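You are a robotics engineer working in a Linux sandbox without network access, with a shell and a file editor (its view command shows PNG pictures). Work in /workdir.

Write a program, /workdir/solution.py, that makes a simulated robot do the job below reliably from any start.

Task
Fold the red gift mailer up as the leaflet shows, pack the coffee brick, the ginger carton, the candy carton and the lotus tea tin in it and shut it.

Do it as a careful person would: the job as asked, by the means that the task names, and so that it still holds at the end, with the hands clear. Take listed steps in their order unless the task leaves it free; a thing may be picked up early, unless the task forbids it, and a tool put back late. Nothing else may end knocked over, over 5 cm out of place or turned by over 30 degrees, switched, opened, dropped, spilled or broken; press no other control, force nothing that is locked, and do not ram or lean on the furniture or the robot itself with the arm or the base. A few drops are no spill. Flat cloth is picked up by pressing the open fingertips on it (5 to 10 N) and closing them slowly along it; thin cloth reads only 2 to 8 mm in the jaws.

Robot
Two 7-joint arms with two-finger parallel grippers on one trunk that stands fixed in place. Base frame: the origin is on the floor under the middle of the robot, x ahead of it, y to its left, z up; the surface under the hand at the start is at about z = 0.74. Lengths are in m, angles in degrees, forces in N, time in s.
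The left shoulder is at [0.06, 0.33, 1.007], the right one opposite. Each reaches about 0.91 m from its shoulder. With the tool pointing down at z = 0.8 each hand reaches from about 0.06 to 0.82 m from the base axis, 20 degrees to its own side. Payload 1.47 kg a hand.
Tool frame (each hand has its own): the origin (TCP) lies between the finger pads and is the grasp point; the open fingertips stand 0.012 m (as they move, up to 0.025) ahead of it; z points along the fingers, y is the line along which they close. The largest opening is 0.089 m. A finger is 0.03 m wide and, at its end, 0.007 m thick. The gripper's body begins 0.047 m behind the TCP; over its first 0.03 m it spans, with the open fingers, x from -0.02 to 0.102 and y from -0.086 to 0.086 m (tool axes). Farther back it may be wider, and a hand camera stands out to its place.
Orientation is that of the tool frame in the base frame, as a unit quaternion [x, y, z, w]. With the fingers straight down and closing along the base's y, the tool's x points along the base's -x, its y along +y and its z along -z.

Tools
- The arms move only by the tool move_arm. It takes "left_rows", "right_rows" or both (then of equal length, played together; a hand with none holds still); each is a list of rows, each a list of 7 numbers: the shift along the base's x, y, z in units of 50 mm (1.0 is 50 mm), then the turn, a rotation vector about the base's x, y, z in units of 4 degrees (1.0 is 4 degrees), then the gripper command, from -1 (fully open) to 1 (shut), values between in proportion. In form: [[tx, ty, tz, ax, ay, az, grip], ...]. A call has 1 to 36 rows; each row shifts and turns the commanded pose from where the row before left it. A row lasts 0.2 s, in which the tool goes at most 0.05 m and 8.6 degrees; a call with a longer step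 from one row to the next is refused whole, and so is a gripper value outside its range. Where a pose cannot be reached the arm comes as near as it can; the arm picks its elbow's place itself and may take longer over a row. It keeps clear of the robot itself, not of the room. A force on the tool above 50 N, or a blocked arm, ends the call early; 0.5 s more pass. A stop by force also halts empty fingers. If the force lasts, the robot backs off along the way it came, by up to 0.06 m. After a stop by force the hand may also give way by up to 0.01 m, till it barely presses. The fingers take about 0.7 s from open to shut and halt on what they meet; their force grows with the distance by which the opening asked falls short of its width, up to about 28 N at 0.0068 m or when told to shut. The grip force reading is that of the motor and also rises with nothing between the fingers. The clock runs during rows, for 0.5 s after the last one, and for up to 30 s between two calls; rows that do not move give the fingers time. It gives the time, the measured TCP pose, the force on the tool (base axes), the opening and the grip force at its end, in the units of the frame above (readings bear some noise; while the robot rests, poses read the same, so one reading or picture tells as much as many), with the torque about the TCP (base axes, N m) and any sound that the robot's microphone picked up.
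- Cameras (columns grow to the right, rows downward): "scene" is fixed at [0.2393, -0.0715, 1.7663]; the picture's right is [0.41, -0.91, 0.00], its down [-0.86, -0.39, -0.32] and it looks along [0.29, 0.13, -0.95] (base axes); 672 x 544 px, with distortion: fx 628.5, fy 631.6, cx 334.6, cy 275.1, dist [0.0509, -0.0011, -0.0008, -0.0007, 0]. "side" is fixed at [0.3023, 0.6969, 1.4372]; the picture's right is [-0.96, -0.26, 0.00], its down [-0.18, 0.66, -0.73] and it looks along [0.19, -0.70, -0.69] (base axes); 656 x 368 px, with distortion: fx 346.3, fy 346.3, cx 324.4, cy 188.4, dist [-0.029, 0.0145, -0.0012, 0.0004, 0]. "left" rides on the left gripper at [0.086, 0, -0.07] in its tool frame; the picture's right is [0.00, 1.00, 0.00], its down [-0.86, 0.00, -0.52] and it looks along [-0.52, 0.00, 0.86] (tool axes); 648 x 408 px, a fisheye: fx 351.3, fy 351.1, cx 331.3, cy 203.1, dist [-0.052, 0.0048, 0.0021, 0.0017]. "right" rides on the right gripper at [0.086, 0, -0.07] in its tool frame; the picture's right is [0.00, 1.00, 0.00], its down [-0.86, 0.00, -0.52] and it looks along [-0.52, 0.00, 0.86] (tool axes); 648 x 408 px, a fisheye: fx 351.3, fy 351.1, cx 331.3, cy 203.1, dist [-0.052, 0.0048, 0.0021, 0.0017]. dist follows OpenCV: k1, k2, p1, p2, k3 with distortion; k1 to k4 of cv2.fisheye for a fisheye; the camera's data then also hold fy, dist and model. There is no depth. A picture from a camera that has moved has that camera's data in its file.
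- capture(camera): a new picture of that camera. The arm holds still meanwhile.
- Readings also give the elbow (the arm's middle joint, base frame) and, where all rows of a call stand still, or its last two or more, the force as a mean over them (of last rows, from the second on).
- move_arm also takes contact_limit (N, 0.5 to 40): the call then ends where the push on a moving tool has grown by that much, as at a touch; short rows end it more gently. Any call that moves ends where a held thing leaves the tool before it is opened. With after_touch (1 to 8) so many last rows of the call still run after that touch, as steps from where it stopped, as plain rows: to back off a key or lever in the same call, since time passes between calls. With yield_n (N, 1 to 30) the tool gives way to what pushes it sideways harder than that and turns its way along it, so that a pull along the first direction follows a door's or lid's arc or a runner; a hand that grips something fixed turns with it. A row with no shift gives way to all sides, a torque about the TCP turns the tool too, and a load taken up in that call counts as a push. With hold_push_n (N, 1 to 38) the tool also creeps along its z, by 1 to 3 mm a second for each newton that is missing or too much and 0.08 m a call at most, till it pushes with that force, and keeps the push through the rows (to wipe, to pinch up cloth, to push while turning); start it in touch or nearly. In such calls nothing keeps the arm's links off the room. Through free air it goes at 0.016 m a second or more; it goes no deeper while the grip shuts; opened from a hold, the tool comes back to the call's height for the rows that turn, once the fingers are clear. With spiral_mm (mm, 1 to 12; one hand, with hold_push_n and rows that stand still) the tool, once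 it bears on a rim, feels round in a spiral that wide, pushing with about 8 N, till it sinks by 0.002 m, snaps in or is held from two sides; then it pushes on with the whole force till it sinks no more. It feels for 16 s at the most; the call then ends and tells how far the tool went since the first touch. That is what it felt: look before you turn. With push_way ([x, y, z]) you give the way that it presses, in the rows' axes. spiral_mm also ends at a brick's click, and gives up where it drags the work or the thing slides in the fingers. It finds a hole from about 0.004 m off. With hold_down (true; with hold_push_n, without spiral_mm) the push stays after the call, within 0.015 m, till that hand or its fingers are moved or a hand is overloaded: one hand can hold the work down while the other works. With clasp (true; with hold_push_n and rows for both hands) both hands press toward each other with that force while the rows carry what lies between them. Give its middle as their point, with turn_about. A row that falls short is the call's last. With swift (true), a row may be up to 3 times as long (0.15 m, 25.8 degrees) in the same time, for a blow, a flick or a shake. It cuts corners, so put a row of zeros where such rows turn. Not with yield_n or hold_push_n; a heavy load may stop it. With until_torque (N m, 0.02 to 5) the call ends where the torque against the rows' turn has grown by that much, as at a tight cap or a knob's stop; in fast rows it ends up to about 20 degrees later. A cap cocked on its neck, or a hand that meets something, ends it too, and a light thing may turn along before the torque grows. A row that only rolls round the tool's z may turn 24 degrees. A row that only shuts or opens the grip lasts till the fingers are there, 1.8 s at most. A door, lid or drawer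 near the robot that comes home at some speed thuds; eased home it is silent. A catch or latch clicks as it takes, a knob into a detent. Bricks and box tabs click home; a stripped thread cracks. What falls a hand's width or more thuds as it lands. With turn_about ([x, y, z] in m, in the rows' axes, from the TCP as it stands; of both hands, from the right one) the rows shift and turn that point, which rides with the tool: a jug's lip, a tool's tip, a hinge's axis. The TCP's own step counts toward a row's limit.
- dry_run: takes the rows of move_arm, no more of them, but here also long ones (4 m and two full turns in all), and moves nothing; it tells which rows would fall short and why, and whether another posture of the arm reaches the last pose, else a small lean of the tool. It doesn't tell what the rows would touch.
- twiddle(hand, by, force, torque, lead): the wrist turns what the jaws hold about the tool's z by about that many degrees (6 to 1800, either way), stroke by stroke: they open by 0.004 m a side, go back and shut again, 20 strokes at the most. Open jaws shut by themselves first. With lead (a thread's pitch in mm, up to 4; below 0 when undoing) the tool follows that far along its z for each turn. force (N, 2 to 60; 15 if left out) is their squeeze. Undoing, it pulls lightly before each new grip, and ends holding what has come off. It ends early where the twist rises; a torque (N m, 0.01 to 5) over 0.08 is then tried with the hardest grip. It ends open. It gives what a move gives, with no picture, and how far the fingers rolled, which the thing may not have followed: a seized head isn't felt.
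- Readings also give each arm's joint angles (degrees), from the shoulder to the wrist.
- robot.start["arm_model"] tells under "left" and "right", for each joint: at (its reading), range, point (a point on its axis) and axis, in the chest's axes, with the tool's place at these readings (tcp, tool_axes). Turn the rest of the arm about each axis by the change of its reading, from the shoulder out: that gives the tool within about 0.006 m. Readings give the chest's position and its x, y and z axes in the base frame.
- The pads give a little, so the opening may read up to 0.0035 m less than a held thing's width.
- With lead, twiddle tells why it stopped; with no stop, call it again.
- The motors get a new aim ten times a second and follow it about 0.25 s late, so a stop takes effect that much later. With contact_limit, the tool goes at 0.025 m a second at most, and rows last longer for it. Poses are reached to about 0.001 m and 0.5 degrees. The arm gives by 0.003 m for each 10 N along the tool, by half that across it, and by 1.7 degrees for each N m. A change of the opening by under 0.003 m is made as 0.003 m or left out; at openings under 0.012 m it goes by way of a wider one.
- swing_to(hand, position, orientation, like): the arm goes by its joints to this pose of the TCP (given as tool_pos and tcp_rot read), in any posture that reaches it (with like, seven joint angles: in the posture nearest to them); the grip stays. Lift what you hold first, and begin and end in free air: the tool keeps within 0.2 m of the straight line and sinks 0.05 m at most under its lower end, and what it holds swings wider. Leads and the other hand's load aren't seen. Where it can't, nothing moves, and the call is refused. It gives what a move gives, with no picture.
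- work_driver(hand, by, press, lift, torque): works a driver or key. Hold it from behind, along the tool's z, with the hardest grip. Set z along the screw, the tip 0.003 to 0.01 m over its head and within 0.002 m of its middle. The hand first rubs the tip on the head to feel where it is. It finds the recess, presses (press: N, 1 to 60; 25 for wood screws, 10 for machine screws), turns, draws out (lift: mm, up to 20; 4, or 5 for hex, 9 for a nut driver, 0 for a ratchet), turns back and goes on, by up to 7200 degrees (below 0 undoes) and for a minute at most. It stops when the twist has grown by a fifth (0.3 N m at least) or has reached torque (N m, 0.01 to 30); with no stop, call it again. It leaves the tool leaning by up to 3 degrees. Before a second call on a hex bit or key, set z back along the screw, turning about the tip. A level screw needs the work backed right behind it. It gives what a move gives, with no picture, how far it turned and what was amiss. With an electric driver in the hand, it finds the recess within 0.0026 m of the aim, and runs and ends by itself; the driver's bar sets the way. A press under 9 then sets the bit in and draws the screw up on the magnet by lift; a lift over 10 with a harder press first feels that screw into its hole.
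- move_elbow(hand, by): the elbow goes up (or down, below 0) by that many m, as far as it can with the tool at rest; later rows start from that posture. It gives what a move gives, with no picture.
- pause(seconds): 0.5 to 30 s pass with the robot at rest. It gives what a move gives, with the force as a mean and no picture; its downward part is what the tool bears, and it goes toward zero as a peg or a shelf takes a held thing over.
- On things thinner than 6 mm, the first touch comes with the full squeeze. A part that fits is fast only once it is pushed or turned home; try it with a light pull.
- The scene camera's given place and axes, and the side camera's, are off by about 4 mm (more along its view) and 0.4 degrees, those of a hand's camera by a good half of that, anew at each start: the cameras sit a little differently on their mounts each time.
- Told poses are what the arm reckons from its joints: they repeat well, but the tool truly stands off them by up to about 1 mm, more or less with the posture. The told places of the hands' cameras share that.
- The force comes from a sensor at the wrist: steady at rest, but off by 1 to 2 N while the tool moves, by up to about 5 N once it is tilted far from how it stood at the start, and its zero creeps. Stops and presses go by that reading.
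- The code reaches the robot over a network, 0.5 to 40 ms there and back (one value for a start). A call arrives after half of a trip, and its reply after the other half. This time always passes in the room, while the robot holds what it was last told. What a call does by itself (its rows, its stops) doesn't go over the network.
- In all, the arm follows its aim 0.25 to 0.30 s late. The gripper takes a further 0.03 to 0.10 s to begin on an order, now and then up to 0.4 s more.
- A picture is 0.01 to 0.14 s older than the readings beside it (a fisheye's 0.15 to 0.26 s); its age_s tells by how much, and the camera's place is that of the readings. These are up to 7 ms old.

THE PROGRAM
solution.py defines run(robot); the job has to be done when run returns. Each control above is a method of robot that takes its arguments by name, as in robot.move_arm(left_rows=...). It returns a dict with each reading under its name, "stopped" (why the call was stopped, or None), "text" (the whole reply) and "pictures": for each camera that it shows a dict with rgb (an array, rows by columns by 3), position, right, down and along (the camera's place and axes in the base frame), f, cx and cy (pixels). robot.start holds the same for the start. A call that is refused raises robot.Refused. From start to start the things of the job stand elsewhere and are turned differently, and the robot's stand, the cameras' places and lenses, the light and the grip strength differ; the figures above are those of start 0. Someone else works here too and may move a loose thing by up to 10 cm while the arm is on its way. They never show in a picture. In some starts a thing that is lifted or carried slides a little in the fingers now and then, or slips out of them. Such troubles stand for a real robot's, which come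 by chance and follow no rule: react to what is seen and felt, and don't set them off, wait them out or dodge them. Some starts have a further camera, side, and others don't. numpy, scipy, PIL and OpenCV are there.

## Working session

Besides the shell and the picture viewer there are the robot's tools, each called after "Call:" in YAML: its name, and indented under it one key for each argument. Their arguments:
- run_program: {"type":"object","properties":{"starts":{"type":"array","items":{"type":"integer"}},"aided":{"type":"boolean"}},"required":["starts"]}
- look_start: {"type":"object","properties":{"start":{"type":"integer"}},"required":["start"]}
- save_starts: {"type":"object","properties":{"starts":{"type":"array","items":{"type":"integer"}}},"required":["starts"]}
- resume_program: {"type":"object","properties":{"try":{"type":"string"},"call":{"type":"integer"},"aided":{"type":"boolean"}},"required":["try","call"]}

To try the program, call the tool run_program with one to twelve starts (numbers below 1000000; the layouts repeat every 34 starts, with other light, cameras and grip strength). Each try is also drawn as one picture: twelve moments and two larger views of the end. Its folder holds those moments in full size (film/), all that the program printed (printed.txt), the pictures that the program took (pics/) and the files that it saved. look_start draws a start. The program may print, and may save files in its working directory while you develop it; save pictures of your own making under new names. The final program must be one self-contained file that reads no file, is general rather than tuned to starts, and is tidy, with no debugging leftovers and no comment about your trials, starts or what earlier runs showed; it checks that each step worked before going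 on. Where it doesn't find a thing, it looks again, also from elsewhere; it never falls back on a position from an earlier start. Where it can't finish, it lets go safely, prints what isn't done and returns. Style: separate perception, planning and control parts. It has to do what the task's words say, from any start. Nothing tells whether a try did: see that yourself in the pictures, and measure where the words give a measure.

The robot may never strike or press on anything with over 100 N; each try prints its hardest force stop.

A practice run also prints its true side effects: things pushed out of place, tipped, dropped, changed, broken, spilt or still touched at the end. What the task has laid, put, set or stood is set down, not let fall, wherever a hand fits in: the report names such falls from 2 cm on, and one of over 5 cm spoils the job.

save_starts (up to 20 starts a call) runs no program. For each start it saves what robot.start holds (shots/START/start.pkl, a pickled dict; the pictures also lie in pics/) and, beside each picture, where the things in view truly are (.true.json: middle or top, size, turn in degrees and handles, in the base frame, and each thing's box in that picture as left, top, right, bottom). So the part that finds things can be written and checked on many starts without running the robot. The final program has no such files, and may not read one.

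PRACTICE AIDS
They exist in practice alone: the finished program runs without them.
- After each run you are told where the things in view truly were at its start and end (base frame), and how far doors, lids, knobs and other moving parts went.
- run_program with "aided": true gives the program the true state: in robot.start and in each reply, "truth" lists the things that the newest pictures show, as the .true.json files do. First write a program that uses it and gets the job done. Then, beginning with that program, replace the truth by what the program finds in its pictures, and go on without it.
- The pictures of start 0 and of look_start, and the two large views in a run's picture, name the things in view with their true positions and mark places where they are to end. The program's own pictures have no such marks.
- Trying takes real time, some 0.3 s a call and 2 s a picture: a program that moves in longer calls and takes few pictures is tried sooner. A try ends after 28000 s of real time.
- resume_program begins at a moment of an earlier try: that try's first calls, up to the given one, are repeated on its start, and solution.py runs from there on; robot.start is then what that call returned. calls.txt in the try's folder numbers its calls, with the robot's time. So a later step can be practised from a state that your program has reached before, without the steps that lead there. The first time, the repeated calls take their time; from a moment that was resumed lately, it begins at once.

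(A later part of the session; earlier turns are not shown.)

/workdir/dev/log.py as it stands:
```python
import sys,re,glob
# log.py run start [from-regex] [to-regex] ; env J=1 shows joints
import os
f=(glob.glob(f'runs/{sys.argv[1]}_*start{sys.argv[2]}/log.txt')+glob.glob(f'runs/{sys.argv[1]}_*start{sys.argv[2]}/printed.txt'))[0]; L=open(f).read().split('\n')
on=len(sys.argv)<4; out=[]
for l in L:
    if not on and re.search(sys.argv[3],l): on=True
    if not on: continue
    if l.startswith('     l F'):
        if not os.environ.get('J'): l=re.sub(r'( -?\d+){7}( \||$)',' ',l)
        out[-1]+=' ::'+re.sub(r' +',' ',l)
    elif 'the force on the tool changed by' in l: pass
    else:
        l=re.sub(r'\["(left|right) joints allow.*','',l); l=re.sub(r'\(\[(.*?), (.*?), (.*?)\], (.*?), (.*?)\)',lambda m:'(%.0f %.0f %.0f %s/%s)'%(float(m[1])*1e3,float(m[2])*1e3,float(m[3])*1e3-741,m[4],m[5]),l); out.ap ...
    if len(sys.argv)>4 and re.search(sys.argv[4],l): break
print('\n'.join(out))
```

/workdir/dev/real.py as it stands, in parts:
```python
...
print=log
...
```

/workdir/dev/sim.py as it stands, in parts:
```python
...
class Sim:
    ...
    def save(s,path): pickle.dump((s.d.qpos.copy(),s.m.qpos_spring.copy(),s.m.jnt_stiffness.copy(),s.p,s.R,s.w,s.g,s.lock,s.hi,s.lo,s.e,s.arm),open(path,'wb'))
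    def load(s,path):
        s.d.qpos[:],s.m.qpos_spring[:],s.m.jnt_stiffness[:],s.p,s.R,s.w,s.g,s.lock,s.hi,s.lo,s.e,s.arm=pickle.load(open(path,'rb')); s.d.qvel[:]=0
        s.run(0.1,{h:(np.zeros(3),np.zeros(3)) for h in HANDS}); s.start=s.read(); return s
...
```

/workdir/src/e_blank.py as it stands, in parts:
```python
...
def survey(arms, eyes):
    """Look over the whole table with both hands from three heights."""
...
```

```bash
cd /workdir; python dev/log.py 065 21 'KEPT s7' | cut -c1-220 | head -70
```

```text
KEPT s7 558.9
 see lotus tea tin [ 721.3 -353.2 -0. ] err [ 0.3 -0.2 0. ] n 36 0.95 like 0.80
[gripped lotus tea tin] t 569.2 (537 0 0 -90.0/0) Ro=90 Rt=90 Ri=89 Lo=90 Lt=93 Li=87 rb=90 :: l F[ 0.7 -0.2 0.9] w0.0 r F[ 0.2 -0.6 0.6] w50.0 
 >> 571.3 stopped in row 8 (right hand): the held thing left the tool; the commanded pose is now the measured one
 see lotus tea tin [ 623.7 -334.7 -0. ] err [5.7 1.3 0. ] n 20 0.54 like 0.66
 see lotus tea tin [ 625.3 -333.9 -0. ] err [7.3 2.1 0. ] n 8 0.62 like 0.67
 see lotus tea tin [ 628.7 -339.1 -0. ] err [10.7 -3.1 0. ] n 6 0.50 like 0.67
 see lotus tea tin [ 621.5 -333.9 -0. ] err [3.5 2.1 0. ] n 18 0.56 like 0.65
 see lotus tea tin [ 625.1 -333.4 -0. ] err [7.1 2.6 0. ] n 8 0.62 like 0.66
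 see lotus tea tin [ 628.5 -339.5 -0. ] err [10.5 -3.5 0. ] n 6 0.75 like 0.67
 see lotus tea tin [ 621.6 -334.7 -0. ] err [3.6 1.3 0. ] n 19 0.59 like 0.64
 see lotus tea tin [ 624.6 -332.5 -0. ] err [6.6 3.5 0. ] n 5 0.50 like 0.67
 see lotus tea tin [ 629. -339.1 0. ] err [11. -3.1 0. ] n 7 0.70 like 0.66
 see lotus tea tin [ 620.3 -334.1 -0. ] err [2.3 1.9 0. ] n 17 0.57 like 0.65
 see lotus tea tin [ 624.3 -335.5 -0. ] err [6.3 0.5 0. ] n 4 0.44 like 0.61
 see lotus tea tin [ 628.9 -339.6 0. ] err [10.9 -3.6 0. ] n 6 0.50 like 0.65
 see lotus tea tin [ 619.3 -335.2 -0. ] err [1.3 0.8 0. ] n 19 0.58 like 0.64
 see lotus tea tin [ 623.6 -337.2 -0. ] err [ 5.6 -1.2 0. ] n 4 0.67 like 0.68
 see lotus tea tin [ 629.5 -338.7 0. ] err [11.5 -2.7 0. ] n 7 0.64 like 0.66
 see lotus tea tin [ 621.3 -334.8 -0. ] err [3.3 1.2 0. ] n 18 0.58 like 0.65
 see lotus tea tin [ 624.7 -337.8 -0. ] err [ 6.7 -1.8 0. ] n 4 0.57 like 0.64
 see lotus tea tin [ 629. -338.7 -0. ] err [11. -2.7 0. ] n 7 0.58 like 0.66
 see lotus tea tin [ 621.7 -335.3 -0. ] err [3.7 0.7 0. ] n 18 0.58 like 0.64
 see lotus tea tin [ 624.2 -336.4 -0. ] err [ 6.2 -0.4 0. ] n 6 0.75 like 0.65
 see lotus tea tin [ 628.8 -338.6 -0. ] err [10.8 -2.6 0. ] n 7 0.54 like 0.66
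 see lotus tea tin [ 621.6 -334.9 -0. ] err [3.6 1.1 0. ] n 17 0.55 like 0.64
 see lotus tea tin [ 626.5 -336.1 -0. ] err [ 8.5 -0.1 0. ] n 9 0.82 like 0.67
 see lotus tea tin [ 616.8 -350. -0. ] err [ -1.2 -14. 0. ] n 15 1.00 like 0.63
[gripped lotus tea tin] t 631.2 (537 0 0 -90.0/0) Ro=90 Rt=90 Ri=89 Lo=90 Lt=93 Li=87 rf=90 rb=90 :: l F[0.8 0.5 0.7] w0.0 r F[ 0.6 -0.9 0.8] w43.5 
Trouble: the lotus tea tin could not be gripped
[trouble] t 633.5 (537 0 0 -90.0/0) Ro=90 Rt=90 Ri=89 Lo=90 Lt=93 Li=87 rf=90 rb=90 :: l F[0.8 0. 0.7] w0.0 r F[ 0.7 -0.5 0.8] w73.6 
 see mailer [536.2 0. -90. ] err [-0.8 0. -0. ] F=91(?) B=90(?) L=-11(?) n 436 0.92
 see lotus tea tin [ 620. -348.7 -0. ] err [-0. -9.7 0. ] n 8 0.57 like 0.67
 see lotus tea tin [ 620.3 -348.5 -0. ] err [ 0.3 -9.5 0. ] n 8 0.62 like 0.66
 see lotus tea tin [ 624.3 -335.9 -0. ] err [4.3 3.1 0. ] n 20 0.65 like 0.65
 see lotus tea tin [ 628.1 -335.7 -0. ] err [8.1 3.3 0. ] n 7 0.54 like 0.64
 see lotus tea tin [ 630.5 -340.5 -0. ] err [10.5 -1.5 0. ] n 5 0.45 like 0.66
 see lotus tea tin [ 623.4 -337.1 -0. ] err [3.4 1.9 0. ] n 17 0.52 like 0.64
 see lotus tea tin [ 627.4 -336.7 -0. ] err [7.4 2.3 0. ] n 8 0.67 like 0.67
 see lotus tea tin [ 629.8 -340.4 0. ] err [ 9.8 -1.4 0. ] n 7 0.64 like 0.66
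 see lotus tea tin [ 622.9 -337.5 -0. ] err [2.9 1.5 0. ] n 18 0.56 like 0.64
 see lotus tea tin [ 626.3 -340.1 -0. ] err [ 6.3 -1.1 0. ] n 7 0.88 like 0.66
 see lotus tea tin [ 629.7 -340.3 -0. ] err [ 9.7 -1.3 0. ] n 7 0.58 like 0.67
 see lotus tea tin [ 623.4 -337.7 -0. ] err [3.4 1.3 0. ] n 18 0.56 like 0.64
 see lotus tea tin [ 626.3 -340.1 -0. ] err [ 6.3 -1.1 0. ] n 6 0.75 like 0.64
 see lotus tea tin [ 630. -340.8 -0. ] err [10. -1.8 0. ] n 8 0.62 like 0.66
 see lotus tea tin [ 623.1 -337.8 -0. ] err [3.1 1.2 0. ] n 19 0.61 like 0.64
 see lotus tea tin [ 626.3 -340.1 -0. ] err [ 6.3 -1.1 0. ] n 5 0.62 like 0.64
 see lotus tea tin [ 630.5 -342.2 0. ] err [10.5 -3.2 0. ] n 7 0.78 like 0.67
 see lotus tea tin [ 623.2 -337.8 -0. ] err [3.2 1.2 0. ] n 18 0.55 like 0.64
 see lotus tea tin [ 626.1 -339.2 -0. ] err [ 6.1 -0.2 0. ] n 4 0.50 like 0.65
 see lotus tea tin [ 630.9 -341.7 -0. ] err [10.9 -2.7 0. ] n 8 0.67 like 0.67
 see lotus tea tin [ 622.9 -338.1 -0. ] err [2.9 0.9 0. ] n 18 0.62 like 0.63
 see lotus tea tin [ 626.4 -338.3 -0. ] err [6.4 0.7 0. ] n 5 0.62 like 0.61
 see lotus tea tin [ 629.9 -340.7 -0. ] err [ 9.9 -1.7 0. ] n 6 0.60 like 0.67
 see lotus tea tin [ 622.9 -338. -0. ] err [2.9 1. 0. ] n 17 0.52 like 0.64
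Trouble: the lotus tea tin could not be gripped
[trouble] t 703.1 (537 0 0 -90.0/0) L=-10 Rt=90 Lo=90 Lt=93 Li=87 lf=90 lb=90 :: l F[ 0.7 -0.2 1.5] w0.0 r F[ 0.3 -1.1 0.2] w88.8 
 see mailer [536.3 0. -90. ] err [-0.7 0. -0. ] F=90(?) B=90(?) L=-11(?) n 453 0.94
 see lotus tea tin [ 625.5 -339.5 -0. ] err [ 5.5 -0.5 0. ] n 6 0.75 like 0.64
 see lotus tea tin [ 630.2 -342. 0. ] err [10.2 -3. 0. ] n 8 0.62 like 0.67
 see lotus tea tin [ 623.4 -337.4 -0. ] err [3.4 1.6 0. ] n 18 0.58 like 0.64
 see lotus tea tin [ 627.3 -337.1 -0. ] err [7.3 1.9 0. ] n 7 0.64 like 0.67
 see lotus tea tin [ 630.3 -341.9 -0. ] err [10.3 -2.9 0. ] n 8 0.62 like 0.67
 see lotus tea tin [ 623.1 -337.9 -0. ] err [3.1 1.1 0. ] n 16 0.52 like 0.64
 see lotus tea tin [ 625.9 -339.9 -0. ] err [ 5.9 -0.9 0. ] n 6 0.67 like 0.65
 see lotus tea tin [ 630.5 -341.4 0. ] err [10.5 -2.4 0. ] n 7 0.58 like 0.66
 see lotus tea tin [ 623.2 -336.5 -0. ] err [3.2 2.5 0. ] n 19 0.61 like 0.64
 see lotus tea tin [ 627.7 -337.2 -0. ] err [7.7 1.8 0. ] n 8 0.80 like 0.66
 see lotus tea tin [ 630. -340.7 -0. ] err [10. -1.7 0. ] n 7 0.58 like 0.66
```

```bash
cd /workdir; cat src/b_vision.py
```

```text
# ======================================================================================
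# Perception
# ======================================================================================

CELL = 5.0
GRID = np.stack(np.meshgrid(np.arange(150, 1150, CELL), np.arange(-850, 850, CELL), [TABLE], indexing="ij"), -1)[:, :, 0]
WITHIN_REACH = np.hypot(GRID[..., 0] - 60, np.abs(GRID[..., 1]) - 330) < 830
LETTERING = cv2.getStructuringElement(cv2.MORPH_ELLIPSE, (9, 9))


def ramp(values, low, high):
    return np.clip((values - low) / (high - low), 0, 1).astype(np.float32)


class View:
    """One picture, with its colours taken relative to the table's wood."""

    def __init__(self, camera, picture, fingers=()):
        self.camera, self.lens = camera, picture
        self.told = shift(*np.multiply(picture["position"], 1000))
        self.told[:3, :3] = np.array([picture["right"], picture["down"], picture["along"]]).T
        self.pose = self.told
        rgb = cv2.GaussianBlur(picture["rgb"].astype(np.float32), (0, 0), 0.9) + 4
        log = np.log(rgb)
        colour = np.dstack([log[..., 0] - log[..., 1], log[..., 2] - log[..., 1], log.mean(2)])
        wood = self._wood_colour(colour)
        warm, blue, light = np.moveaxis(colour - wood, 2, 0)
        unlike = np.hypot((warm + blue) / 0.09, (warm - blue + 0.25 * np.minimum(light, 0)) / 0.2)
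        self.wood = cv2.morphologyEx(ramp(unlike, 1.5, 0.8) * ramp(light, -1.1, -0.7), cv2.MORPH_OPEN, LETTERING)
        self.red = ramp(warm, 0.3, 0.5) * ramp(warm + blue, 0.45, 0.65)
        self.redness = np.maximum(rgb[..., 0] - rgb[..., 1] * np.exp(wood[0]), 0).astype(np.float32)
        self.clear = np.ones_like(self.wood)
        for corners in fingers:
            cv2.fillConvexPoly(self.clear, cv2.convexHull(np.round(self.pixels(corners)).astype(np.int32)), 0)
        black = ramp(light, -1.0, -1.3) * ramp(warm, 0.08, -0.02) * ramp(blue, 0.05, 0.15)
        self.like = {
            "coffee brick": ramp(warm, -0.2, -0.1) * ramp(warm + blue, -0.25, -0.1) * ramp(light, 0.1, -0.2)
            * (1 - self.wood) * (1 - self.red) * (1 - black) * self.clear,
            "ginger carton": ramp(warm + blue, -0.15, -0.3) * ramp(warm, -0.25, -0.15),
            "candy carton": ramp(blue, 0.1, 0.18) * ramp(warm, -0.05, -0.12) * ramp(warm, -0.38, -0.28) * ramp(light, -0.3, 0.1),
            "lotus tea tin": ramp(warm, -0.27, -0.38) * ramp(light, -1.8, -1.4),
        }

    def _wood_colour(self, colour):
        pixels = self.pixels(GRID[40:120, 60:-60].reshape(-1, 3))
        samples = np.stack([read(colour[..., channel], pixels) for channel in range(3)], 1)
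        middle = np.array([0.18, -0.3, 4.9])
        for reach in (0.18, 0.1, 0.06):
            near = samples[(np.abs(samples - middle) < (reach, reach, 0.9)).all(1)]
            middle = np.median(near, 0) if len(near) > 40 else middle
        return middle

    def pixels(self, points, pose=None):
        local = apply(inverse(self.pose if pose is None else pose), points)
        k = self.lens["dist"]
        if self.lens["model"] == "fisheye":
            radius = np.maximum(np.hypot(local[..., 0], local[..., 1]), 1e-9)
            angle = np.arctan2(radius, local[..., 2])
            scale = angle * np.polyval([k[3], k[2], k[1], k[0], 1], np.minimum(angle, 1.5) ** 2) / radius
            u, v = local[..., 0] * scale, local[..., 1] * scale
        else:
            a, b = local[..., 0] / local[..., 2], local[..., 1] / local[..., 2]
            square = a * a + b * b
            scale = np.polyval([k[4], k[1], k[0], 1], square)
            u = a * scale + 2 * k[2] * a * b + k[3] * (square + 2 * a * a)
            v = b * scale + k[2] * (square + 2 * b * b) + 2 * k[3] * a * b
        return np.stack([self.lens["f"] * u + self.lens["cx"], self.lens["fy"] * v + self.lens["cy"]], -1)

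    def at(self, layer, points):
        return read(layer, self.pixels(points))


def read(layer, pixels):
    """A layer's values at these pixels; 0 outside the picture."""
    return ndimage.map_coordinates(layer, [pixels[..., 1], pixels[..., 0]], order=1, mode="constant")


def dotted(corners, spacing):
    """Points along a closed polygon, and the side's direction at each."""
    points, tangents = [], []
    for start, end in zip(corners, np.roll(corners, -1, 0)):
        count = max(1, round(np.linalg.norm(end - start) / spacing))
        points += [start + (end - start) * (index + 0.5) / count for index in range(count)]
        tangents += [unit(end - start)] * count
    return np.array(points), np.array(tangents)


class Face:
    """A flat face of a thing, as points along its rim and across it, in the frame of the part that bears it."""

    def __init__(self, part, corners, normal):
        corners = np.array(corners, float)
        self.part, self.normal = part, np.array(normal, float)
        self.rim, tangents = dotted(corners, 6.0)
        self.outward = np.cross(tangents, self.normal)
        self.outward *= np.sign(np.sum(self.outward * (self.rim - corners.mean(0))))
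        self.border = np.concatenate([np.linspace(a, b, 6, endpoint=False) for a, b in zip(corners, np.roll(corners, -1, 0))])
        spokes = dotted(corners, 25.0)[0] - corners.mean(0)
        self.spots = corners.mean(0) + np.concatenate([0.85 * spokes, 0.45 * spokes[::2]])


MAILER_FACES = [Face(panel, [(x, y, z) for x, y in outline], way * Z)
                for panel, (*_, outline) in PANELS.items() for z, way in ((0, -1), (CARD, 1))]


def faces_of(name):
    length, width, height = GOODS[name]
    if name == "lotus tea tin":
        plan = [(length / 2 * cos(a), length / 2 * sin(a)) for a in range(0, 360, 15)]
    else:
        plan = [(x * length / 2, y * width / 2) for x, y in ((1, 1), (-1, 1), (-1, -1), (1, -1))]
    sides = [Face(name, [(*a, 0), (*b, 0), (*b, height), (*a, height)], unit((b[1] - a[1], a[0] - b[0], 0)))
             for a, b in zip(plan, plan[1:] + plan[:1])]
    return sides + [Face(name, [(x, y, height) for x, y in plan], Z)]


GOODS_FACES = {name: faces_of(name) for name in GOODS}


def mailer_parts(box, angles):
    parts = {}
    for panel, (parent, point, axis, _) in PANELS.items():
        angle = angles.get(panel, 0.0)
        base = parts.get(parent, box)
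        parts[panel] = base @ turn(axis, angle, np.array([*point, MID])) if angle else base
    return parts


def outline_in(view, faces, parts):
    """The rim points that lie on a thing's outline in a picture: their parts, places, pixels and outward directions."""
    facing = [face for face in faces
              if apply(inverse(parts[face.part]), view.pose[:3, 3]) @ face.normal > face.rim[0] @ face.normal]
    covered = np.zeros(view.wood.shape, np.uint8)
    for face in facing:
        cv2.fillPoly(covered, [np.round(8 * view.pixels(apply(parts[face.part], face.border))).astype(np.int32)], 1, shift=3)
    names = [face.part for face in facing for _ in face.rim]
    local = np.concatenate([face.rim for face in facing])
    pixels, beyond, ahead = (
        view.pixels(np.concatenate([apply(parts[face.part], face.rim + nudge(face)) for face in facing]))
        for nudge in (lambda face: 0, lambda face: face.outward, lambda face: np.cross(face.normal, face.outward)))
    normals = (ahead - pixels)[:, ::-1] * (1, -1)
    normals *= np.sign(np.sum(normals * (beyond - pixels), 1, keepdims=True)) / (np.linalg.norm(normals, axis=1, keepdims=True) + 1e-9)
    sideways = normals[:, ::-1] * (1, -1)
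    keep = read(covered.astype(np.float32), pixels - 3 * normals) > 0.5
    for out, along in ((2, 0), (7, 0), (4, 3), (4, -3)):
        keep &= read(covered.astype(np.float32), pixels + out * normals + along * sideways) < 0.5
    return [name for name, kept in zip(names, keep) if kept], local[keep], pixels[keep], normals[keep]


def edge_offsets(level, inside, outside, pixels, normals, reach):
    """How far along each normal a thing truly ends against its ground; NaN where that isn't seen."""
    offsets = np.arange(-reach - 8, reach + 8.5, 0.5)
    lines = pixels[:, None] + offsets[:, None] * normals[:, None]
    profile = read(level, lines)
    fall = -ndimage.gaussian_filter1d(profile, 1.5, axis=1, order=1)
    within, without = np.roll(read(inside, lines), 6, 1), np.roll(read(outside, lines), -12, 1)
    crest = fall == ndimage.maximum_filter1d(fall, 3, axis=1)
    merit = fall * crest * (within > 0.5) * (without > 0.5) * (np.abs(offsets) <= reach) / (1 + (offsets / reach) ** 2)
    best, rows = merit.argmax(1).clip(1, len(offsets) - 2), np.arange(len(pixels))
    before, peak, after = (fall[rows, best + step] for step in (-1, 0, 1))
    found = (merit[rows, best] > 0) & (peak > 0.05 * profile[rows, (best - 6).clip(0)])
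    return np.where(found, offsets[best] + 0.25 * (after - before) / np.maximum(2 * peak - before - after, 1e-9), np.nan)


def mounted(view, error):
    """A camera's pose when it sits off its told place by a shift and a turn."""
    pose = shift(*error[:3])
    pose[:3, :3] = cv2.Rodrigues(np.radians(error[3:]))[0]
    return view.told @ pose


class Fit:
    """Adjusts the figures that place a thing until its outline lies on the edges in the pictures.

    With mounts, the cameras' errors are found along with them.
    """

    def __init__(self, views, faces, layers, place, guess, spread, reaches=(14, 8, 4, 3), mounts=None):
        self.views, self.place, self.count = views, place, len(guess)
        self.cameras = list(mounts or ())
        prior = np.concatenate([guess] + [np.zeros(6) for _ in self.cameras])
        spread = np.concatenate([spread] + [MOUNT_SPREAD[camera] for camera in self.cameras])
        figures = np.concatenate([guess] + [mounts[camera] for camera in self.cameras])
        for reach in reaches:
            self._match(figures, faces, layers, reach)
            figures = self._solve(figures, prior, spread, max(0.7, reach / 5))
        misses = np.abs(self._misses(figures))
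        self.values, self.mounts = figures[:self.count], self._mounts(figures)
        self.support = int(np.sum(misses < 1.5))
        self.share = self.support / max(1, len(misses))

    def _mounts(self, figures):
        return dict(zip(self.cameras, figures[self.count:].reshape(-1, 6)))

    def _match(self, figures, faces, layers, reach):
        parts, mounts, self.matches = self.place(figures[:self.count]), self._mounts(figures), []
        for view in self.views:
            if mounts:
                view.pose = mounted(view, mounts[view.camera])
            names, local, pixels, normals = outline_in(view, faces, parts)
            offsets = edge_offsets(*layers(view), pixels, normals, reach)
            seen = np.isfinite(offsets)
            index = np.array([list(parts).index(name) for name in names], int)
            self.matches.append((view, index[seen], local[seen], (pixels + offsets[:, None] * normals)[seen], normals[seen]))

    def _misses(self, figures):
        poses, mounts, misses = np.array(list(self.place(figures[:self.count]).values())), self._mounts(figures), []
        for view, index, local, targets, normals in self.matches:
            points = np.einsum("nij,nj->ni", poses[index, :3, :3], local) + poses[index, :3, 3]
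            pixels = view.pixels(points, mounted(view, mounts[view.camera]) if mounts else None)
            misses.append(np.sum((pixels - targets) * normals, 1))
        return np.concatenate(misses)

    def _solve(self, figures, prior, spread, scale):
        misses = self._misses(figures)
        slopes = np.stack([(self._misses(figures + 0.01 * step) - misses) / 0.01 for step in np.eye(len(figures))], 1)
        change = np.zeros(len(figures))
        for loosening in (4, 3, 2, 1, 1, 1):
            weights = EDGE_WEIGHT / (1 + ((misses + slopes @ change) / (scale * loosening)) ** 2) ** 2
            stiffness = slopes.T @ (slopes * weights[:, None]) + np.diag(spread ** -2.0)
            change = -np.linalg.solve(stiffness, slopes.T @ (weights * misses) + (figures - prior) / spread ** 2)
        self.doubt = np.sqrt(np.diag(np.linalg.inv(stiffness)))
        return figures + change


EDGE_WEIGHT = 0.25
MOUNT_SPREAD = {"left": [2.5] * 3 + [0.25] * 3, "right": [2.5] * 3 + [0.25] * 3, "scene": [4, 4, 8] + [0.4] * 3}


def red_on_wood(view):
    return view.redness, view.red, view.wood


def goods_on_wood(view):
    return 1 - view.wood, (1 - view.wood) * (1 - view.red) * view.clear, view.wood


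def goods_on_red(view):
    return 1 - view.red, (1 - view.red) * view.clear, view.red


def cover(views, layer, points):
    """How well points lie on what a layer marks rather than on bare table, summed over the last axis but one."""
    return sum(view.at(layer(view) - view.wood, points).sum(-1) for view in views)


def best_place(views, layer, spots, places):
    """Of the places (x, y, yaw) on the table, the one at which a thing's spots are best covered."""
    places = np.asarray(places, float)
    c, s = cos(places[:, 2:]), sin(places[:, 2:])
    points = np.stack([places[:, :1] + c * spots[:, 0] - s * spots[:, 1], places[:, 1:2] + s * spots[:, 0] + c * spots[:, 1],
                       np.broadcast_to(TABLE + spots[:, 2], (len(places), len(spots)))], -1)
    return places[np.argmax(cover(views, layer, points))]


def around(place, reach, step, swing, swing_step):
    shifts, turns = np.arange(-reach, reach + 1e-6, step), np.arange(-swing, swing + 1e-6, swing_step)
    return np.stack(np.meshgrid(shifts, shifts, turns), -1).reshape(-1, 3) + place


def mailer_spots(angles):
    parts = mailer_parts(np.eye(4), angles)
    return np.concatenate([apply(parts[face.part], face.spots) for face in MAILER_FACES[1::2]])


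def search_blank(views):
    """Roughly where the flat blank lies, wherever that is."""
    votes = sum(view.at(view.red - view.wood, GRID) for view in views)
    middle = GRID[np.unravel_index(np.argmax(ndimage.gaussian_filter(np.clip(votes, -1, 1), 70 / CELL)), votes.shape)]
    places = [around((*(middle + apply(turn(Z, yaw), (0, -50, 0)))[:2], yaw), 40, 20, 0, 1) for yaw in range(-180, 180, 8)]
    spots = mailer_spots({})[::2]
    place = best_place(views, lambda view: view.red, spots, np.concatenate(places))
    return best_place(views, lambda view: view.red, spots, around(place, 16, 4, 6, 2))


def finger_hulls(pose, gap):
    """Corner points of boxes round a hand's fingers and their linkage."""
    tip = finger_reach(gap)
    boxes = [((gap / 2 - 1.5, gap / 2 + 14), (tip - 45, tip + 2)), ((5, gap / 2 + 34), (-45, tip - 36))]
    return [apply(pose, [(x, side * y, z) for x in (-17, 17) for y in ys for z in np.linspace(*zs, 4)])
            for side in SIDES for ys, zs in boxes]


def cells_of(points):
    return (np.asarray(points)[..., :2] - GRID[0, 0, :2]) / CELL


def largest(mask):
    labels, count = ndimage.label(mask)
    return labels == 1 + np.argmax(np.bincount(labels.ravel(), minlength=2)[1:]) if count else mask


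class Table:
    """The table top and the leaflet that stands on it, as distances from their borders."""

    def __init__(self, views, box):
        bare = np.sum([view.at(view.wood, GRID) for view in views], 0) > 0.7
        under = np.zeros(bare.shape, np.uint8)
        for face in MAILER_FACES:
            cv2.fillPoly(under, [np.round(cells_of(apply(box, face.border))[:, ::-1]).astype(np.int32)], 1)
        under = ndimage.binary_dilation(under, iterations=3)
        bare = ndimage.binary_opening(bare, iterations=2)
        bare &= largest(bare | under)
        top = np.zeros(bare.shape, np.uint8)
        cv2.fillConvexPoly(top, cv2.convexHull(np.argwhere(bare)[:, ::-1].astype(np.int32)), 1)
        self.inland = ndimage.distance_transform_edt(np.pad(top, 1))[1:-1, 1:-1] * CELL
        self.leaflet = largest(ndimage.binary_opening((self.inland > 10) & ~bare & ~under, iterations=3))
        self.room = ndimage.distance_transform_edt(~self.leaflet) * CELL

    def from_edge(self, points):
        return read(self.inland, cells_of(points)[..., ::-1])

    def from_leaflet(self, points):
        return read(self.room, cells_of(points)[..., ::-1])


def search_goods(views, name, allowed):
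    """Rough places among the allowed cells where one of the goods may lie, the likeliest first."""
    def layer(view):
        return view.like[name] + 0.5 * (1 - view.wood) * view.clear

    votes = sum(view.at(view.like[name] - view.wood, GRID + 0.7 * GOODS[name][2] * Z) for view in views)
    votes = ndimage.gaussian_filter(votes * allowed, 12 / CELL) * allowed
    spots = np.concatenate([face.spots for face in GOODS_FACES[name]])
    for _ in range(4):
        if votes.max() < 0.05:
            return
        middle = GRID[np.unravel_index(np.argmax(votes), votes.shape)]
        votes[np.linalg.norm(GRID - middle, axis=2) < 50] = 0
        yield best_place(views, layer, spots, around((*middle[:2], 0), 30, 3, 0 if name == "lotus tea tin" else 84, 12))


def fit_goods(views, name, guess, layers):
    """The place near a guess at which the outline of one of the goods fits; None if there is none."""
    fit = Fit(views, GOODS_FACES[name], layers, lambda figures: {name: on_table(*figures)},
              guess, [10, 10, 0.1 if name == "lotus tea tin" else 20], (8, 5, 3))
    report(name, on_table(*fit.values), fit, likeness(views, name, on_table(*fit.values)))
    return on_table(*fit.values) if fit.support >= 12 and fit.share > 0.5 and fit.doubt[:2].max() < 2.5 else None


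def likeness(views, name, place):
    """How much of the top of one of the goods shows its colour, if it lies at this place."""
    return max(view.at(view.like[name], apply(place, GOODS_FACES[name][-1].spots)).mean() for view in views)


def slide_in_hand(views, name, pose, held):
    """How far a held thing lies along the tool's x from where it was meant to; held is its pose in the tool's frame."""
    fit = Fit(views, GOODS_FACES[name], goods_on_wood, lambda figures: {name: pose @ shift(*figures[:3]) @ turn(Y, figures[3]) @ held},
              np.zeros(4), [5, 1.5, 1.5, 4], (24, 12, 6, 3))
    log("   slide", fit.values, fit.support, fit.share)
    return fit.values[0] if fit.support >= 8 and fit.share > 0.5 else 0.0


def silhouette_match(views, faces, parts):
    """How much red, less bare table, the faces cover in the pictures."""
    points = np.concatenate([apply(parts[face.part], face.border) for face in faces])
    cuts = np.cumsum([len(face.border) for face in faces])[:-1]
    total = 0.0
    for view in views:
        evidence = (view.red - view.wood)[::3, ::3]
        covered = np.zeros(evidence.shape, np.uint8)
        for polygon in np.split(np.round(view.pixels(points) * 8 / 3).astype(np.int32), cuts):
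            cv2.fillPoly(covered, [polygon], 1, shift=3)
        total += np.sum(evidence * covered)
    return total


def climb(views, place, guess, spread):
    """The figures, sought one at a time around a guess, with which the mailer's silhouette fits best."""
    def merit(figures):
        return silhouette_match(views, MAILER_FACES[1::2], place(figures)) - 3 * np.sum(((figures - guess) / spread) ** 2)

    figures = np.array(guess, float)
    for size in (0.7, 0.35, 0.2):
        for step in np.diag(spread) * size:
            figures = max((figures + count * step for count in range(-3, 4)), key=merit)
    return figures


class Mailer:
    """Where the mailer stands and how its creases are bent."""

    def __init__(self, box, angles=()):
        self.box, self.angles = box, dict(angles)

    def parts(self):
        return mailer_parts(self.box, self.angles)

    def contains(self, points):
        return (np.abs(apply(inverse(self.box), points)[..., :2]) < (SIDE_X, WALL_Y)).all(-1)

    def clearance(self, points):
        """How far the nearest of the points is from the walls and the open lid, once these stand."""
        if not self.angles:
            return np.inf
        x, y, z = apply(inverse(self.box), points).T
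        walls = np.maximum(np.abs(np.maximum(np.abs(x) - EAR_X, np.abs(y) - WALL_Y)) - 2, z - WALL_HEIGHT - CARD)
        x, y, z = apply(inverse(self.parts()["lid"]), points).T
        lid = np.max([np.abs(x) - 145, LID_Y - y, y - 290, np.abs(z) - 3], 0)
        return min(walls.min(), lid.min())


def likeliest(views, mailer, panel, angles):
    """The one of a crease's angles with which the mailer's silhouette fits best; of equals, the first."""
    merits = [silhouette_match(views, MAILER_FACES[1::2], mailer_parts(mailer.box, {**mailer.angles, panel: angle}))
              for angle in angles]
    log("   likeliest", panel, angles, np.array(merits) - merits[0])
    return next(angle for angle, merit in zip(angles, merits) if merit > max(merits) - 12)


def fit_mailer(views, mailer, loose, mounts=None):
    """The mailer as the pictures show it; loose tells by how much which creases may be off."""
    def state(figures):
        return Mailer(on_table(*figures[:3]), {**mailer.angles, **dict(zip(loose, figures[3:]))})

    def place(figures):
        return state(figures).parts()

    guess = np.array([*figures_of(mailer.box), *(mailer.angles.get(panel, 0.0) for panel in loose)])
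    spread = np.array([12.0, 12.0, 4.0, *loose.values()])
    fit = Fit(views, MAILER_FACES, red_on_wood, place, climb(views, place, guess, spread), spread, mounts=mounts)
    return state(fit.values), fit


class Eyes:
    """Takes pictures, and keeps what is known of the cameras, the table and the things on it."""

    def __init__(self, robot, arms):
        self.robot, self.arms = robot, arms
        self.mounts = {camera: np.zeros(6) for camera in MOUNT_SPREAD}
        self.mailer, self.table, self.goods = None, None, {}

    def look(self, *sides, scene=False):
        views = [View(NAME[side], self._picture(NAME[side]), finger_hulls(self.arms.pose(side), self.arms.gap(side)))
                 for side in sides] + ([View("scene", self._picture("scene"))] if scene else [])
        for view in views:
            view.pose = mounted(view, self.mounts[view.camera])
        return views

    def _picture(self, camera):
        return self.robot.capture(camera=camera)["pictures"][camera]

    def read_table(self, views):
        """Find the flat blank, the table, the leaflet and the goods; the blank also tells the cameras' errors."""
        mailer, fit = fit_mailer(views, Mailer(on_table(*search_blank(views))), {}, self.mounts)
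        report("blank", mailer, fit)
        if fit.support < 400:
            raise Trouble("the blank was not found")
        self.mailer, self.mounts = mailer, fit.mounts
        close = [view for view in views if view.camera != "scene"]
        self.table = self.table or Table(close, mailer.box)
        for name in GOODS:
            self.find_goods(name, close)

    def find_mailer(self, views, loose=(), expected=None):
        """Bring the mailer's state up to date, looking farther around if it isn't where it was."""
        mailer = Mailer(self.mailer.box, {**self.mailer.angles, **(expected or {})})
        spots = mailer_spots(mailer.angles)[::2]
        for reach in (0, 120):
            place = best_place(views, lambda view: view.red, spots, around(figures_of(mailer.box), reach, 15, reach / 3, 8))
            found, fit = fit_mailer(views, Mailer(on_table(*place), mailer.angles), dict(loose))
            report("mailer", found, fit, loose)
            if fit.support > 60 and fit.share > 0.6:
                self.mailer = found
                return found
        raise Trouble("the mailer was not found")

    def find_slope(self, views, box, height, held):
        """How steeply the blank hangs from its front wall."""
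        def place(figures):
            slope, back, x, y, z, yaw, roll = figures
            floor = tipped(box @ shift(x, y, z) @ turn(Z, yaw) @ turn(Y, roll), height, slope)
            return mailer_parts(floor, {"front": held + slope, "back": back})

        guess, spread = np.array([-15.0, 0, 0, 0, 0, 0, 0]), np.array([8.0, 1, 2, 2, 2, 1, 1])
        fit = Fit(views, MAILER_FACES, red_on_wood, place, climb(views, place, guess, spread), spread)
        log("   see slope", fit.values, fit.support, fit.share, LAST.get("red gift mailer", {}).get("tilt"))
        return fit.values[0]

    def _fit_goods(self, name, views, guess):
        inside = self.mailer.contains((*guess[:2], TABLE))
        return fit_goods(views, name, guess, goods_on_red if inside else goods_on_wood)

    def confirm_goods(self, name, views):
        """Refine the place of one of the goods; tells whether it still lies there."""
        place = self._fit_goods(name, views, figures_of(self.goods[name]))
        if place is None or apart(place, self.goods[name]) > 14:
            return False
        self.goods[name] = place
        return True

    def find_goods(self, name, views, near=None):
        """Bring the place of one of the goods up to date; tells whether it was seen."""
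        allowed = WITHIN_REACH & (self.table.inland > 10) & (self.table.room > 10)
        if near is not None:
            allowed &= np.linalg.norm(GRID - near[:3, 3], axis=2) < 150
        for other, place in self.goods.items():
            allowed &= (np.linalg.norm(GRID - place[:3, 3], axis=2) > 35) | (other == name)
        for guess in search_goods(views, name, allowed):
            place = self._fit_goods(name, views, guess)
            if place is not None and likeness(views, name, place) > 0.4:
                self.goods[name] = place
                return True
        return False

    def sees_packed(self, name, views):
        """Whether one of the goods hides the mailer's floor where it is taken to be."""
        spots = apply(self.goods[name], GOODS_FACES[name][-1].spots)
        log("   packed", name, "red %.2f like %.2f" % (views[0].at(views[0].red, spots).mean(), likeness(views, name, self.goods[name])))
        return min(view.at(view.red, spots).mean() for view in views) < 0.2 and likeness(views, name, self.goods[name]) > 0.15

    def sees_inside(self, name, views):
        """Whether one of the goods shows anywhere in the mailer."""
        points = GRID[self.mailer.contains(GRID)] + 35 * Z
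        log("   inside", name, max(view.at(view.like[name], points).sum() for view in views) * CELL ** 2)
        return max(view.at(view.like[name], points).sum() for view in views) * CELL ** 2 > 0.45 * np.prod(GOODS[name][:2])
```

```bash
cd /workdir; sed -n 120,215p src/a_geometry.py; cat dev/summ2.py dev/log.py
```

```text
    def band(x0, x1, y0, y1):
        return [(x0, y0), (x1, y0), (x1, y1), (x0, y1)]

    ear = [(100, 64), (154, 64), (156.5, 66), (156.5, 101), (131, 114.5), (100, 117)]
    wing = [(91.8, 122), (103, 124), (118, 137), (132, 156), (142, 172), (142, 212), (91.8, 230)]
    tuck = [(87, TUCK_Y), (87, 269), (82, 283), (67, 289.5)]
    top = SIDE_X + WALL_HEIGHT
    inner = [(top + STRIP, -57.5), (CHAIN_END, -54.5), (CHAIN_END, 54.5), (top + STRIP, 57.5)]
    panels = {
        "floor": (None, None, None, band(-SIDE_X, SIDE_X, -WALL_Y, WALL_Y)),
        "front": ("floor", (0, -WALL_Y), -X, band(-EAR_X, EAR_X, -119, -WALL_Y)),
        "back": ("floor", (0, WALL_Y), X, band(-EAR_X, EAR_X, WALL_Y, LID_Y)),
        "lid": ("back", (0, LID_Y), X, band(-WING_X, WING_X, LID_Y, TUCK_Y)),
        "tuck": ("lid", (0, TUCK_Y), X, tuck + [(-x, y) for x, y in tuck[::-1]]),
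    }
    for side in SIDES:
        for name, parent, x, outline in (
                ("outer", "floor", SIDE_X, band(SIDE_X, top, -61.5, 61.5)),
                ("strip", ("outer", side), top, band(top, top + STRIP, -57.5, 57.5)),
                ("inner", ("strip", side), top + STRIP, inner),
                ("front ear", "front", EAR_X, [(x, -y) for x, y in ear]),
                ("back ear", "back", EAR_X, ear),
                ("wing", "lid", WING_X, wing)):
            panels[name, side] = (parent, (side * x, 0), -side * Y, [(side * u, v) for u, v in outline])
    return panels


PANELS = _panels()


def folded(panel, angles):
    """Where a panel of the flat blank goes when the creases stand at these angles."""
    parent, point, axis, _ = PANELS[panel]
    if parent is None:
        return np.eye(4)
    return folded(parent, angles) @ turn(axis, angles.get(panel, 0.0), np.array([*point, MID]))


def tipped(box, height, angle):
    """The mailer lifted by its front crease, with the floor sloping up toward the back by an angle."""
    return raised(box, height) @ turn(X, angle, np.array([0, -WALL_Y, MID]))


GOODS = {
    "coffee brick": (78.0, 48.0, 26.0),
    "ginger carton": (70.0, 44.0, 24.0),
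    "candy carton": (74.0, 40.0, 22.0),
    "lotus tea tin": (50.0, 50.0, 26.0),
}

FULL_GAP = 88.8


def finger_reach(gap):
    """How far the fingertips stand ahead of the TCP at this opening."""
    return np.sqrt(55.0 ** 2 - (gap / 2 - 9) ** 2) - 29.65


def tool(point, along, camera, gap=0.0, offset=(0.0, 0.0)):
    """The tool pose whose fingers run along a direction, with the hand's camera toward another.

    The given point is where the fingertips' middle goes, or the spot at an offset from it.
    """
    z = unit(along)
    x = unit(np.asarray(camera, float) - z * np.dot(camera, z))
    pose = shift(*point)
    pose[:3, :3] = np.stack([x, np.cross(z, x), z], axis=1)
    return pose @ shift(-offset[0], -offset[1], -finger_reach(gap))


def leaning(toward_x=0.0, toward_y=0.0):
    """The fingers' direction for a hand whose body leans by these angles."""
    return -(turn(X, -toward_y) @ turn(Y, toward_x))[:3, 2]


def bearing(pose, side):
    """Where a hand's camera points: 0 toward the robot, 90 toward the other hand, 180 ahead."""
    return wrap(np.degrees(np.arctan2(side * pose[1, 0], -pose[0, 0])) - 135) + 135


def moved_to(pose, point):
    return shift(*np.subtract(point, pose[:3, 3])) @ pose


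def backed(pose, distance):
    return pose @ shift(z=-distance)


def raised(pose, height):
    return shift(z=height) @ pose
import sys,glob,re
for d in sorted(glob.glob(f'/workdir/runs/{sys.argv[1]}_start*'),key=lambda d:int(d.split('start')[1])):
    L=open(d+'/log.txt').read().split('\n'); print('==',d.split('/')[-1])
    pat=sys.argv[2] if len(sys.argv)>2 else r'Trouble|TROUBLE|NOT DONE|^\[end|^\[trouble'
    for l in L:
        if re.search(pat,l): print('  ',re.sub(r' +',' ',l)[:210])
import sys,re,glob
# log.py run start [from-regex] [to-regex] ; env J=1 shows joints
import os
f=(glob.glob(f'runs/{sys.argv[1]}_*start{sys.argv[2]}/log.txt')+glob.glob(f'runs/{sys.argv[1]}_*start{sys.argv[2]}/printed.txt'))[0]; L=open(f).read().split('\n')
on=len(sys.argv)<4; out=[]
for l in L:
    if not on and re.search(sys.argv[3],l): on=True
    if not on: continue
    if l.startswith('     l F'):
        if not os.environ.get('J'): l=re.sub(r'( -?\d+){7}( \||$)',' ',l)
        out[-1]+=' ::'+re.sub(r' +',' ',l)
    elif 'the force on the tool changed by' in l: pass
    else:
        l=re.sub(r'\["(left|right) joints allow.*','',l); l=re.sub(r'\(\[(.*?), (.*?), (.*?)\], (.*?), (.*?)\)',lambda m:'(%.0f %.0f %.0f %s/%s)'%(float(m[1])*1e3,float(m[2])*1e3,float(m[3])*1e3-741,m[4],m[5]),l); out.append(re.sub(r' +',' ',l)[:200])
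    if len(sys.argv)>4 and re.search(sys.argv[4],l): break
print('\n'.join(out))
```

```bash
cd /workdir; grep -l "left the tool" runs/0[4-6]*/log.txt runs/0[4-6]*/printed.txt 2>/dev/null | while read f; do grep -B3 "left the tool" $f | grep -A3 "^\[gripped" | grep -v "^     " | cut -c1-130 | sed "s|^|$(echo $f | cut -d/ -f2) |"; done | grep -v -- '--$' | head -40; python dev/summ2.py 065 'slide|packed|inside|Trouble' | cut -c1-110 | awk '/^==/{printf "\n%s ",$2; next}{printf "%s;",$0}' | sed 's/  */ /g' | cut -c1-700
```

```text
061_start58 [gripped coffee brick] t 361.2 ([0.49, 0.002, 0.741], -91.0, 0) F=89 L=-12 Ro=90 Rt=92 Lo=90 Lt=93 Li=86
061_start58    >> 362.9 stopped in row 7 (left hand): the held thing left the tool; the commanded pose is now the measured one
061_start62 [gripped coffee brick] t 50.7 ([0.552, 0.091, 0.741], -86.0, 0) 
061_start62    >> 53.7 stopped in row 7 (left hand): the held thing left the tool; the commanded pose is now the measured one
061_start63 [gripped coffee brick] t 403.1 ([0.488, 0.005, 0.741], -90.0, 0) F=88 L=-9 Ro=90 Rt=92 Ri=87 Lo=50 Lt=52 Li=58
061_start63    >> 404.6 stopped in row 5 (left hand): the held thing left the tool; the commanded pose is now the measured one
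061_start63 [gripped ginger carton] t 487.4 ([0.489, 0.005, 0.741], -90.0, 0) Ro=90 Rt=92 Ri=87 Lo=50 Lt=48 Li=58 lf=90 lb=88
061_start63    >> 488.6 stopped in row 5 (left hand): the held thing left the tool; the commanded pose is now the measured one
065_start21 [gripped lotus tea tin] t 569.2 ([0.537, 0.0, 0.741], -90.0, 0) Ro=90 Rt=90 Ri=89 Lo=90 Lt=93 Li=87 rb=90
065_start21    >> 571.3 stopped in row 8 (right hand): the held thing left the tool; the commanded pose is now the measured one
065_start54 [gripped lotus tea tin] t 634.6 ([0.534, -0.002, 0.741], -91.0, 0) Ro=90 Rt=89 Ri=90 Lo=90 Lt=90 Li=90 rf=90 rb=90
065_start54    >> 636.6 stopped in row 7 (right hand): the held thing left the tool; the commanded pose is now the measured one
065_start54 [gripped lotus tea tin] t 653.0 ([0.534, -0.002, 0.741], -91.0, 0) Ro=90 Rt=89 Ri=90 Lo=90 Lt=90 Li=90 rf=90 rb=90
065_start54    >> 654.5 stopped in row 5 (right hand): the held thing left the tool; the commanded pose is now the measured one
065_start61 [gripped ginger carton] t 48.1 ([0.532, -0.109, 0.741], -69.0, 0) 
065_start61    >> 49.5 stopped in row 5 (left hand): the held thing left the tool; the commanded pose is now the measured one
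053_start30 [gripped candy carton] t 359.9 ([0.491, 0.003, 0.741], -90.0, 0) B=90 Ro=90 Rt=91 Ri=88 Lo=90 Lt=92 Li=87
053_start30    >> 362.1 stopped in row 9 (right hand): the held thing left the tool; the commanded pose is now the measured one
054_start12 [gripped ginger carton] t 35.8 ([0.46, -0.071, 0.741], -56.0, 0) 
054_start12    >> 37.4 stopped in row 6 (left hand): the held thing left the tool; the commanded pose is now the measured one
054_start21 [gripped coffee brick] t 23.4 ([0.407, -0.114, 0.741], -84.0, 0) 
054_start21    >> 24.8 stopped in row 5 (left hand): the held thing left the tool; the commanded pose is now the measured one
054_start3 [gripped ginger carton] t 39.2 ([0.539, -0.19, 0.741], 129.0, 0) 
054_start3    >> 41.4 stopped in row 7 (left hand): the held thing left the tool; the commanded pose is now the measured one
056_start3 [gripped candy carton] t 446.5 ([0.491, -0.004, 0.741], -90.0, 0) F=89 B=89 L=-11 Ro=90 Rt=92 Lo=90 Lt=93 Li=86
056_start3    >> 448.6 stopped in row 9 (right hand): the held thing left the tool; the commanded pose is now the measured one
056_start3 [gripped candy carton] t 464.3 ([0.491, -0.004, 0.741], -90.0, 0) F=89 L=-11 Ro=90 Rt=92 Ri=88 Lo=90 Lt=93 Li=86
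056_start3    >> 465.6 stopped in row 5 (right hand): the held thing left the tool; the commanded pose is now the measured one
056_start3 [gripped lotus tea tin] t 531.0 ([0.491, -0.005, 0.741], -90.0, 0) F=89 B=89 L=-11 Lo=90 Lt=93 Li=86 lf=90
056_start3    >> 533.7 stopped in row 12 (right hand): the held thing left the tool; the commanded pose is now the measured one

065_start3 Trouble: the tabs of a side wall did not click home; slide [-2. 0.1 0.7 4.8] 21 1.0; packed coffee brick red 0.00 like 1.00; slide [-0.2 -0. 0.5 -0.5] 17 0.8095238095238095; packed candy carton red 0.00 like 0.94; slide [-0.4 0.1 0.4 1.8] 23 0.92; packed ginger carton red 0.00 like 0.86; slide [ 1. -0.2 0.1 -0.5] 12 0.9230769230769231; packed lotus tea tin red 0.00 like 0.87;
065_start21 slide [-2.1 0.2 0.3 -1.1] 17 1.0; packed coffee brick red 0.01 like 0.90; slide [ 0.8 0.9 0.2 -0. ] 13 0.6190476190476191; packed candy carton red 0.00 like 0.93; slide [-0. 0.1 0.1 0.7] 17 0.8947368421052632; packed ginger carton red 0.00 like 0.46; Trouble: the lotus tea tin could not be gripped; Trouble: the lotus tea tin could not be gripped; Trouble: the lotus tea tin could not be gripped;
065_start37 Trouble: the tabs of a side wall did not click home; Trouble: the fingers missed a back ear; Trouble: the fingers missed a back ear;
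065_start46 slide [-1.3 -0.1 0.5 2. ] 14 0.8235294117647058; packed coffee brick red 0.00 like 0.85; slide [-0.3 0.2 0.3 -0.6] 18 0.9; packed candy carton red 0.00 like 0.82; slide [-0.6 -0.2 0.5 1.8] 16 0.8888888888888888; packed ginger carton red 0.00 like 0.99; slide [-0.3 -0.3 0.1 0.2] 13 0.9285714285714286; packed lotus tea tin red 0.00 like 0.93;
065_start54 Trouble: the tabs of a side wall did not click home; slide [-1.4 0.3 0.3 -0.5] 17 0.85; packed coffee brick red 0.19 like 0.54; slide [ 0.5 -0.2 0.5 -1.5] 13 0.6190476190476191; packed candy carton red 0.00 like 0.91; slide [ 0.8 0.6 -0.3 -0.5] 18 1.0; packed ginger carton red 0.00 like 0.68; slide [-1.5 -0.1 -0.1 0. ] 6 0.8571428571428571; packed lotus tea tin red 0.31 like 0.53; inside lotus tea tin 1202.9934;
065_start55 slide [-0.1 0.8 -0.3 0.9] 12 0.6; packed coffee brick red 0.02 like 0.84; slide [-0.5 0.7 0.6 0.3] 16 0.8; packed candy carton red 0.00 like 0.99; slide [ 0.5 0.7 -0.1 1.1] 20 0.9090909090909091; packed ginger carton red 0.00 like 0.89; slide [0.6 0.1 0.3 0.6] 11 0.7333333333333333; packed lotus tea tin red 0.00 like 0.95;
065_start60 Trouble: the tabs of a side wall did not click home; Trouble: a move was stopped: stopped in row 8 (left hand): the force on the tool passed its limit at 63 N (; Trouble: the tabs of a side wall did not click home;
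065_start61 slide [-0.1 0.1 0.1 0.6] 15 0.75; packed coffee brick red 0.00 like 0.69; slide [-0.5 0.1 0.2 0.1] 16 0.7272727272727273; packed candy carton red 0.00 like 0.98; slide [0.2 0.2 0.1 0.9] 16 0.8888888888888888; packed ginger carton red 0.00 like 0.75; slide [-1.3 -0.3 0.3 0.5] 11 0.8461538461538461; packed lotus tea tin red 0.00 like 0.94;
065_start62 Trouble: the tabs of a side wall did not click home; Trouble: a move was stopped: stopped in row 8 (right hand): the force on the tool passed its limit at 67 N ; Trouble: the tabs of a side wall did not click home;
065_start63 Trouble: the tabs of a side wall did not click home; Trouble: the tabs of a side wall did not click home; Trouble: the tabs of a side wall did not click home;
```

```bash
cd /workdir; grep -n "571\.\|57[2-9]\.\|58[0-9]\." runs/065_start21/calls.txt | head -20; ls runs/065_start21/pics | grep right.png | tail -90 | tr '\n' ' '
```

```text
504:504 571.3 s move_arm
505:505 572.4 s move_arm
506:506 573.4 s move_arm
507:507 575.4 s move_arm
508:508 575.4 s capture
509:509 577.0 s move_arm
510:510 578.2 s move_arm
511:511 579.4 s move_arm
512:512 580.2 s swing_to
513:513 582.2 s move_arm
514:514 582.2 s capture
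515:515 583.6 s move_arm
516:516 586.0 s move_arm
517:517 586.0 s capture
518:518 588.6 s move_arm
519:519 588.6 s capture
000_right.png 013_right.png 017_right.png 021_right.png 058_right.png 071_right.png 084_right.png 091_right.png 095_right.png 099_right.png 152_right.png 179_right.png 226_right.png 237_right.png 252_right.png 257_right.png 272_right.png 277_right.png 282_right.png 287_right.png 297_right.png 305_right.png 310_right.png 315_right.png 320_right.png 331_right.png 451_right.png 466_right.png 481_right.png 486_right.png 488_right.png 497_right.png 498_right.png 512_right.png 527_right.png 531_right.png 537_right.png 543_right.png 546_right.png 548_right.png 551_right.png 553_right.png 556_right.png 558_right.png 562_right.png 564_right.png 567_right.png 569_right.png 572_right.png 574_right.png 577_right.png 579_right.png 583_right.png 596_right.png 602_right.png 605_right.png 607_right.png 610_right.png 612_right.png 615_right.png 617_right.png 620_right.png 622_right.png 626_right.png 628_right.png 631_right.png 633_right.png 636_right.png 638_right.png 641_right.png 652_right.png 658_right.png 661_right.png 663_right.png 666_right.png 668_right.png 671_right.png 673_right.png 676_right.png 678_right.png 681_right.png 683_right.png 687_right.png 689_right.png 692_right.png 694_right.png 696_right.png 699_right.png 
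```

```bash
cd /workdir; python - <<'E'
from PIL import Image
W=Image.new('RGB',(1296,816))
for i,n in enumerate((531,537,543,546)):
    W.paste(Image.open(f'runs/065_start21/pics/{n}_right.png'),(648*(i%2),408*(i//2)))
W.save('view/t1.png')
E
python - <<'E'
import pickle
R=pickle.load(open('/workdir/runs/065_start21/survey.pkl','rb'))
for r in R:
    if 565<r['t']<600: print(r['t'],r['cam'],r['truth'].get('lotus tea tin'))
E
```

```text
575.4 right {'name': 'lotus tea tin', 'centre': [0.618, -0.336, 0.765], 'size': [0.05, 0.05, 0.026], 'yaw': -55.0, 'tilt': 88, 'foot_top_z': [0.73, 0.8]}
582.2 right {'name': 'lotus tea tin', 'centre': [0.618, -0.336, 0.765], 'size': [0.05, 0.05, 0.026], 'yaw': -55.0, 'tilt': 88, 'foot_top_z': [0.73, 0.8]}
586.0 right {'name': 'lotus tea tin', 'centre': [0.618, -0.336, 0.765], 'size': [0.05, 0.05, 0.026], 'yaw': -55.0, 'tilt': 88, 'foot_top_z': [0.73, 0.8]}
588.6 right {'name': 'lotus tea tin', 'centre': [0.618, -0.336, 0.765], 'size': [0.05, 0.05, 0.026], 'yaw': -55.0, 'tilt': 88, 'foot_top_z': [0.73, 0.8]}
592.6 right {'name': 'lotus tea tin', 'centre': [0.618, -0.336, 0.765], 'size': [0.05, 0.05, 0.026], 'yaw': -55.0, 'tilt': 88, 'foot_top_z': [0.73, 0.8]}
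595.0 right {'name': 'lotus tea tin', 'centre': [0.618, -0.336, 0.765], 'size': [0.05, 0.05, 0.026], 'yaw': -55.0, 'tilt': 88, 'foot_top_z': [0.73, 0.8]}
598.8 right {'name': 'lotus tea tin', 'centre': [0.618, -0.336, 0.765], 'size': [0.05, 0.05, 0.026], 'yaw': -55.0, 'tilt': 88, 'foot_top_z': [0.73, 0.8]}
```

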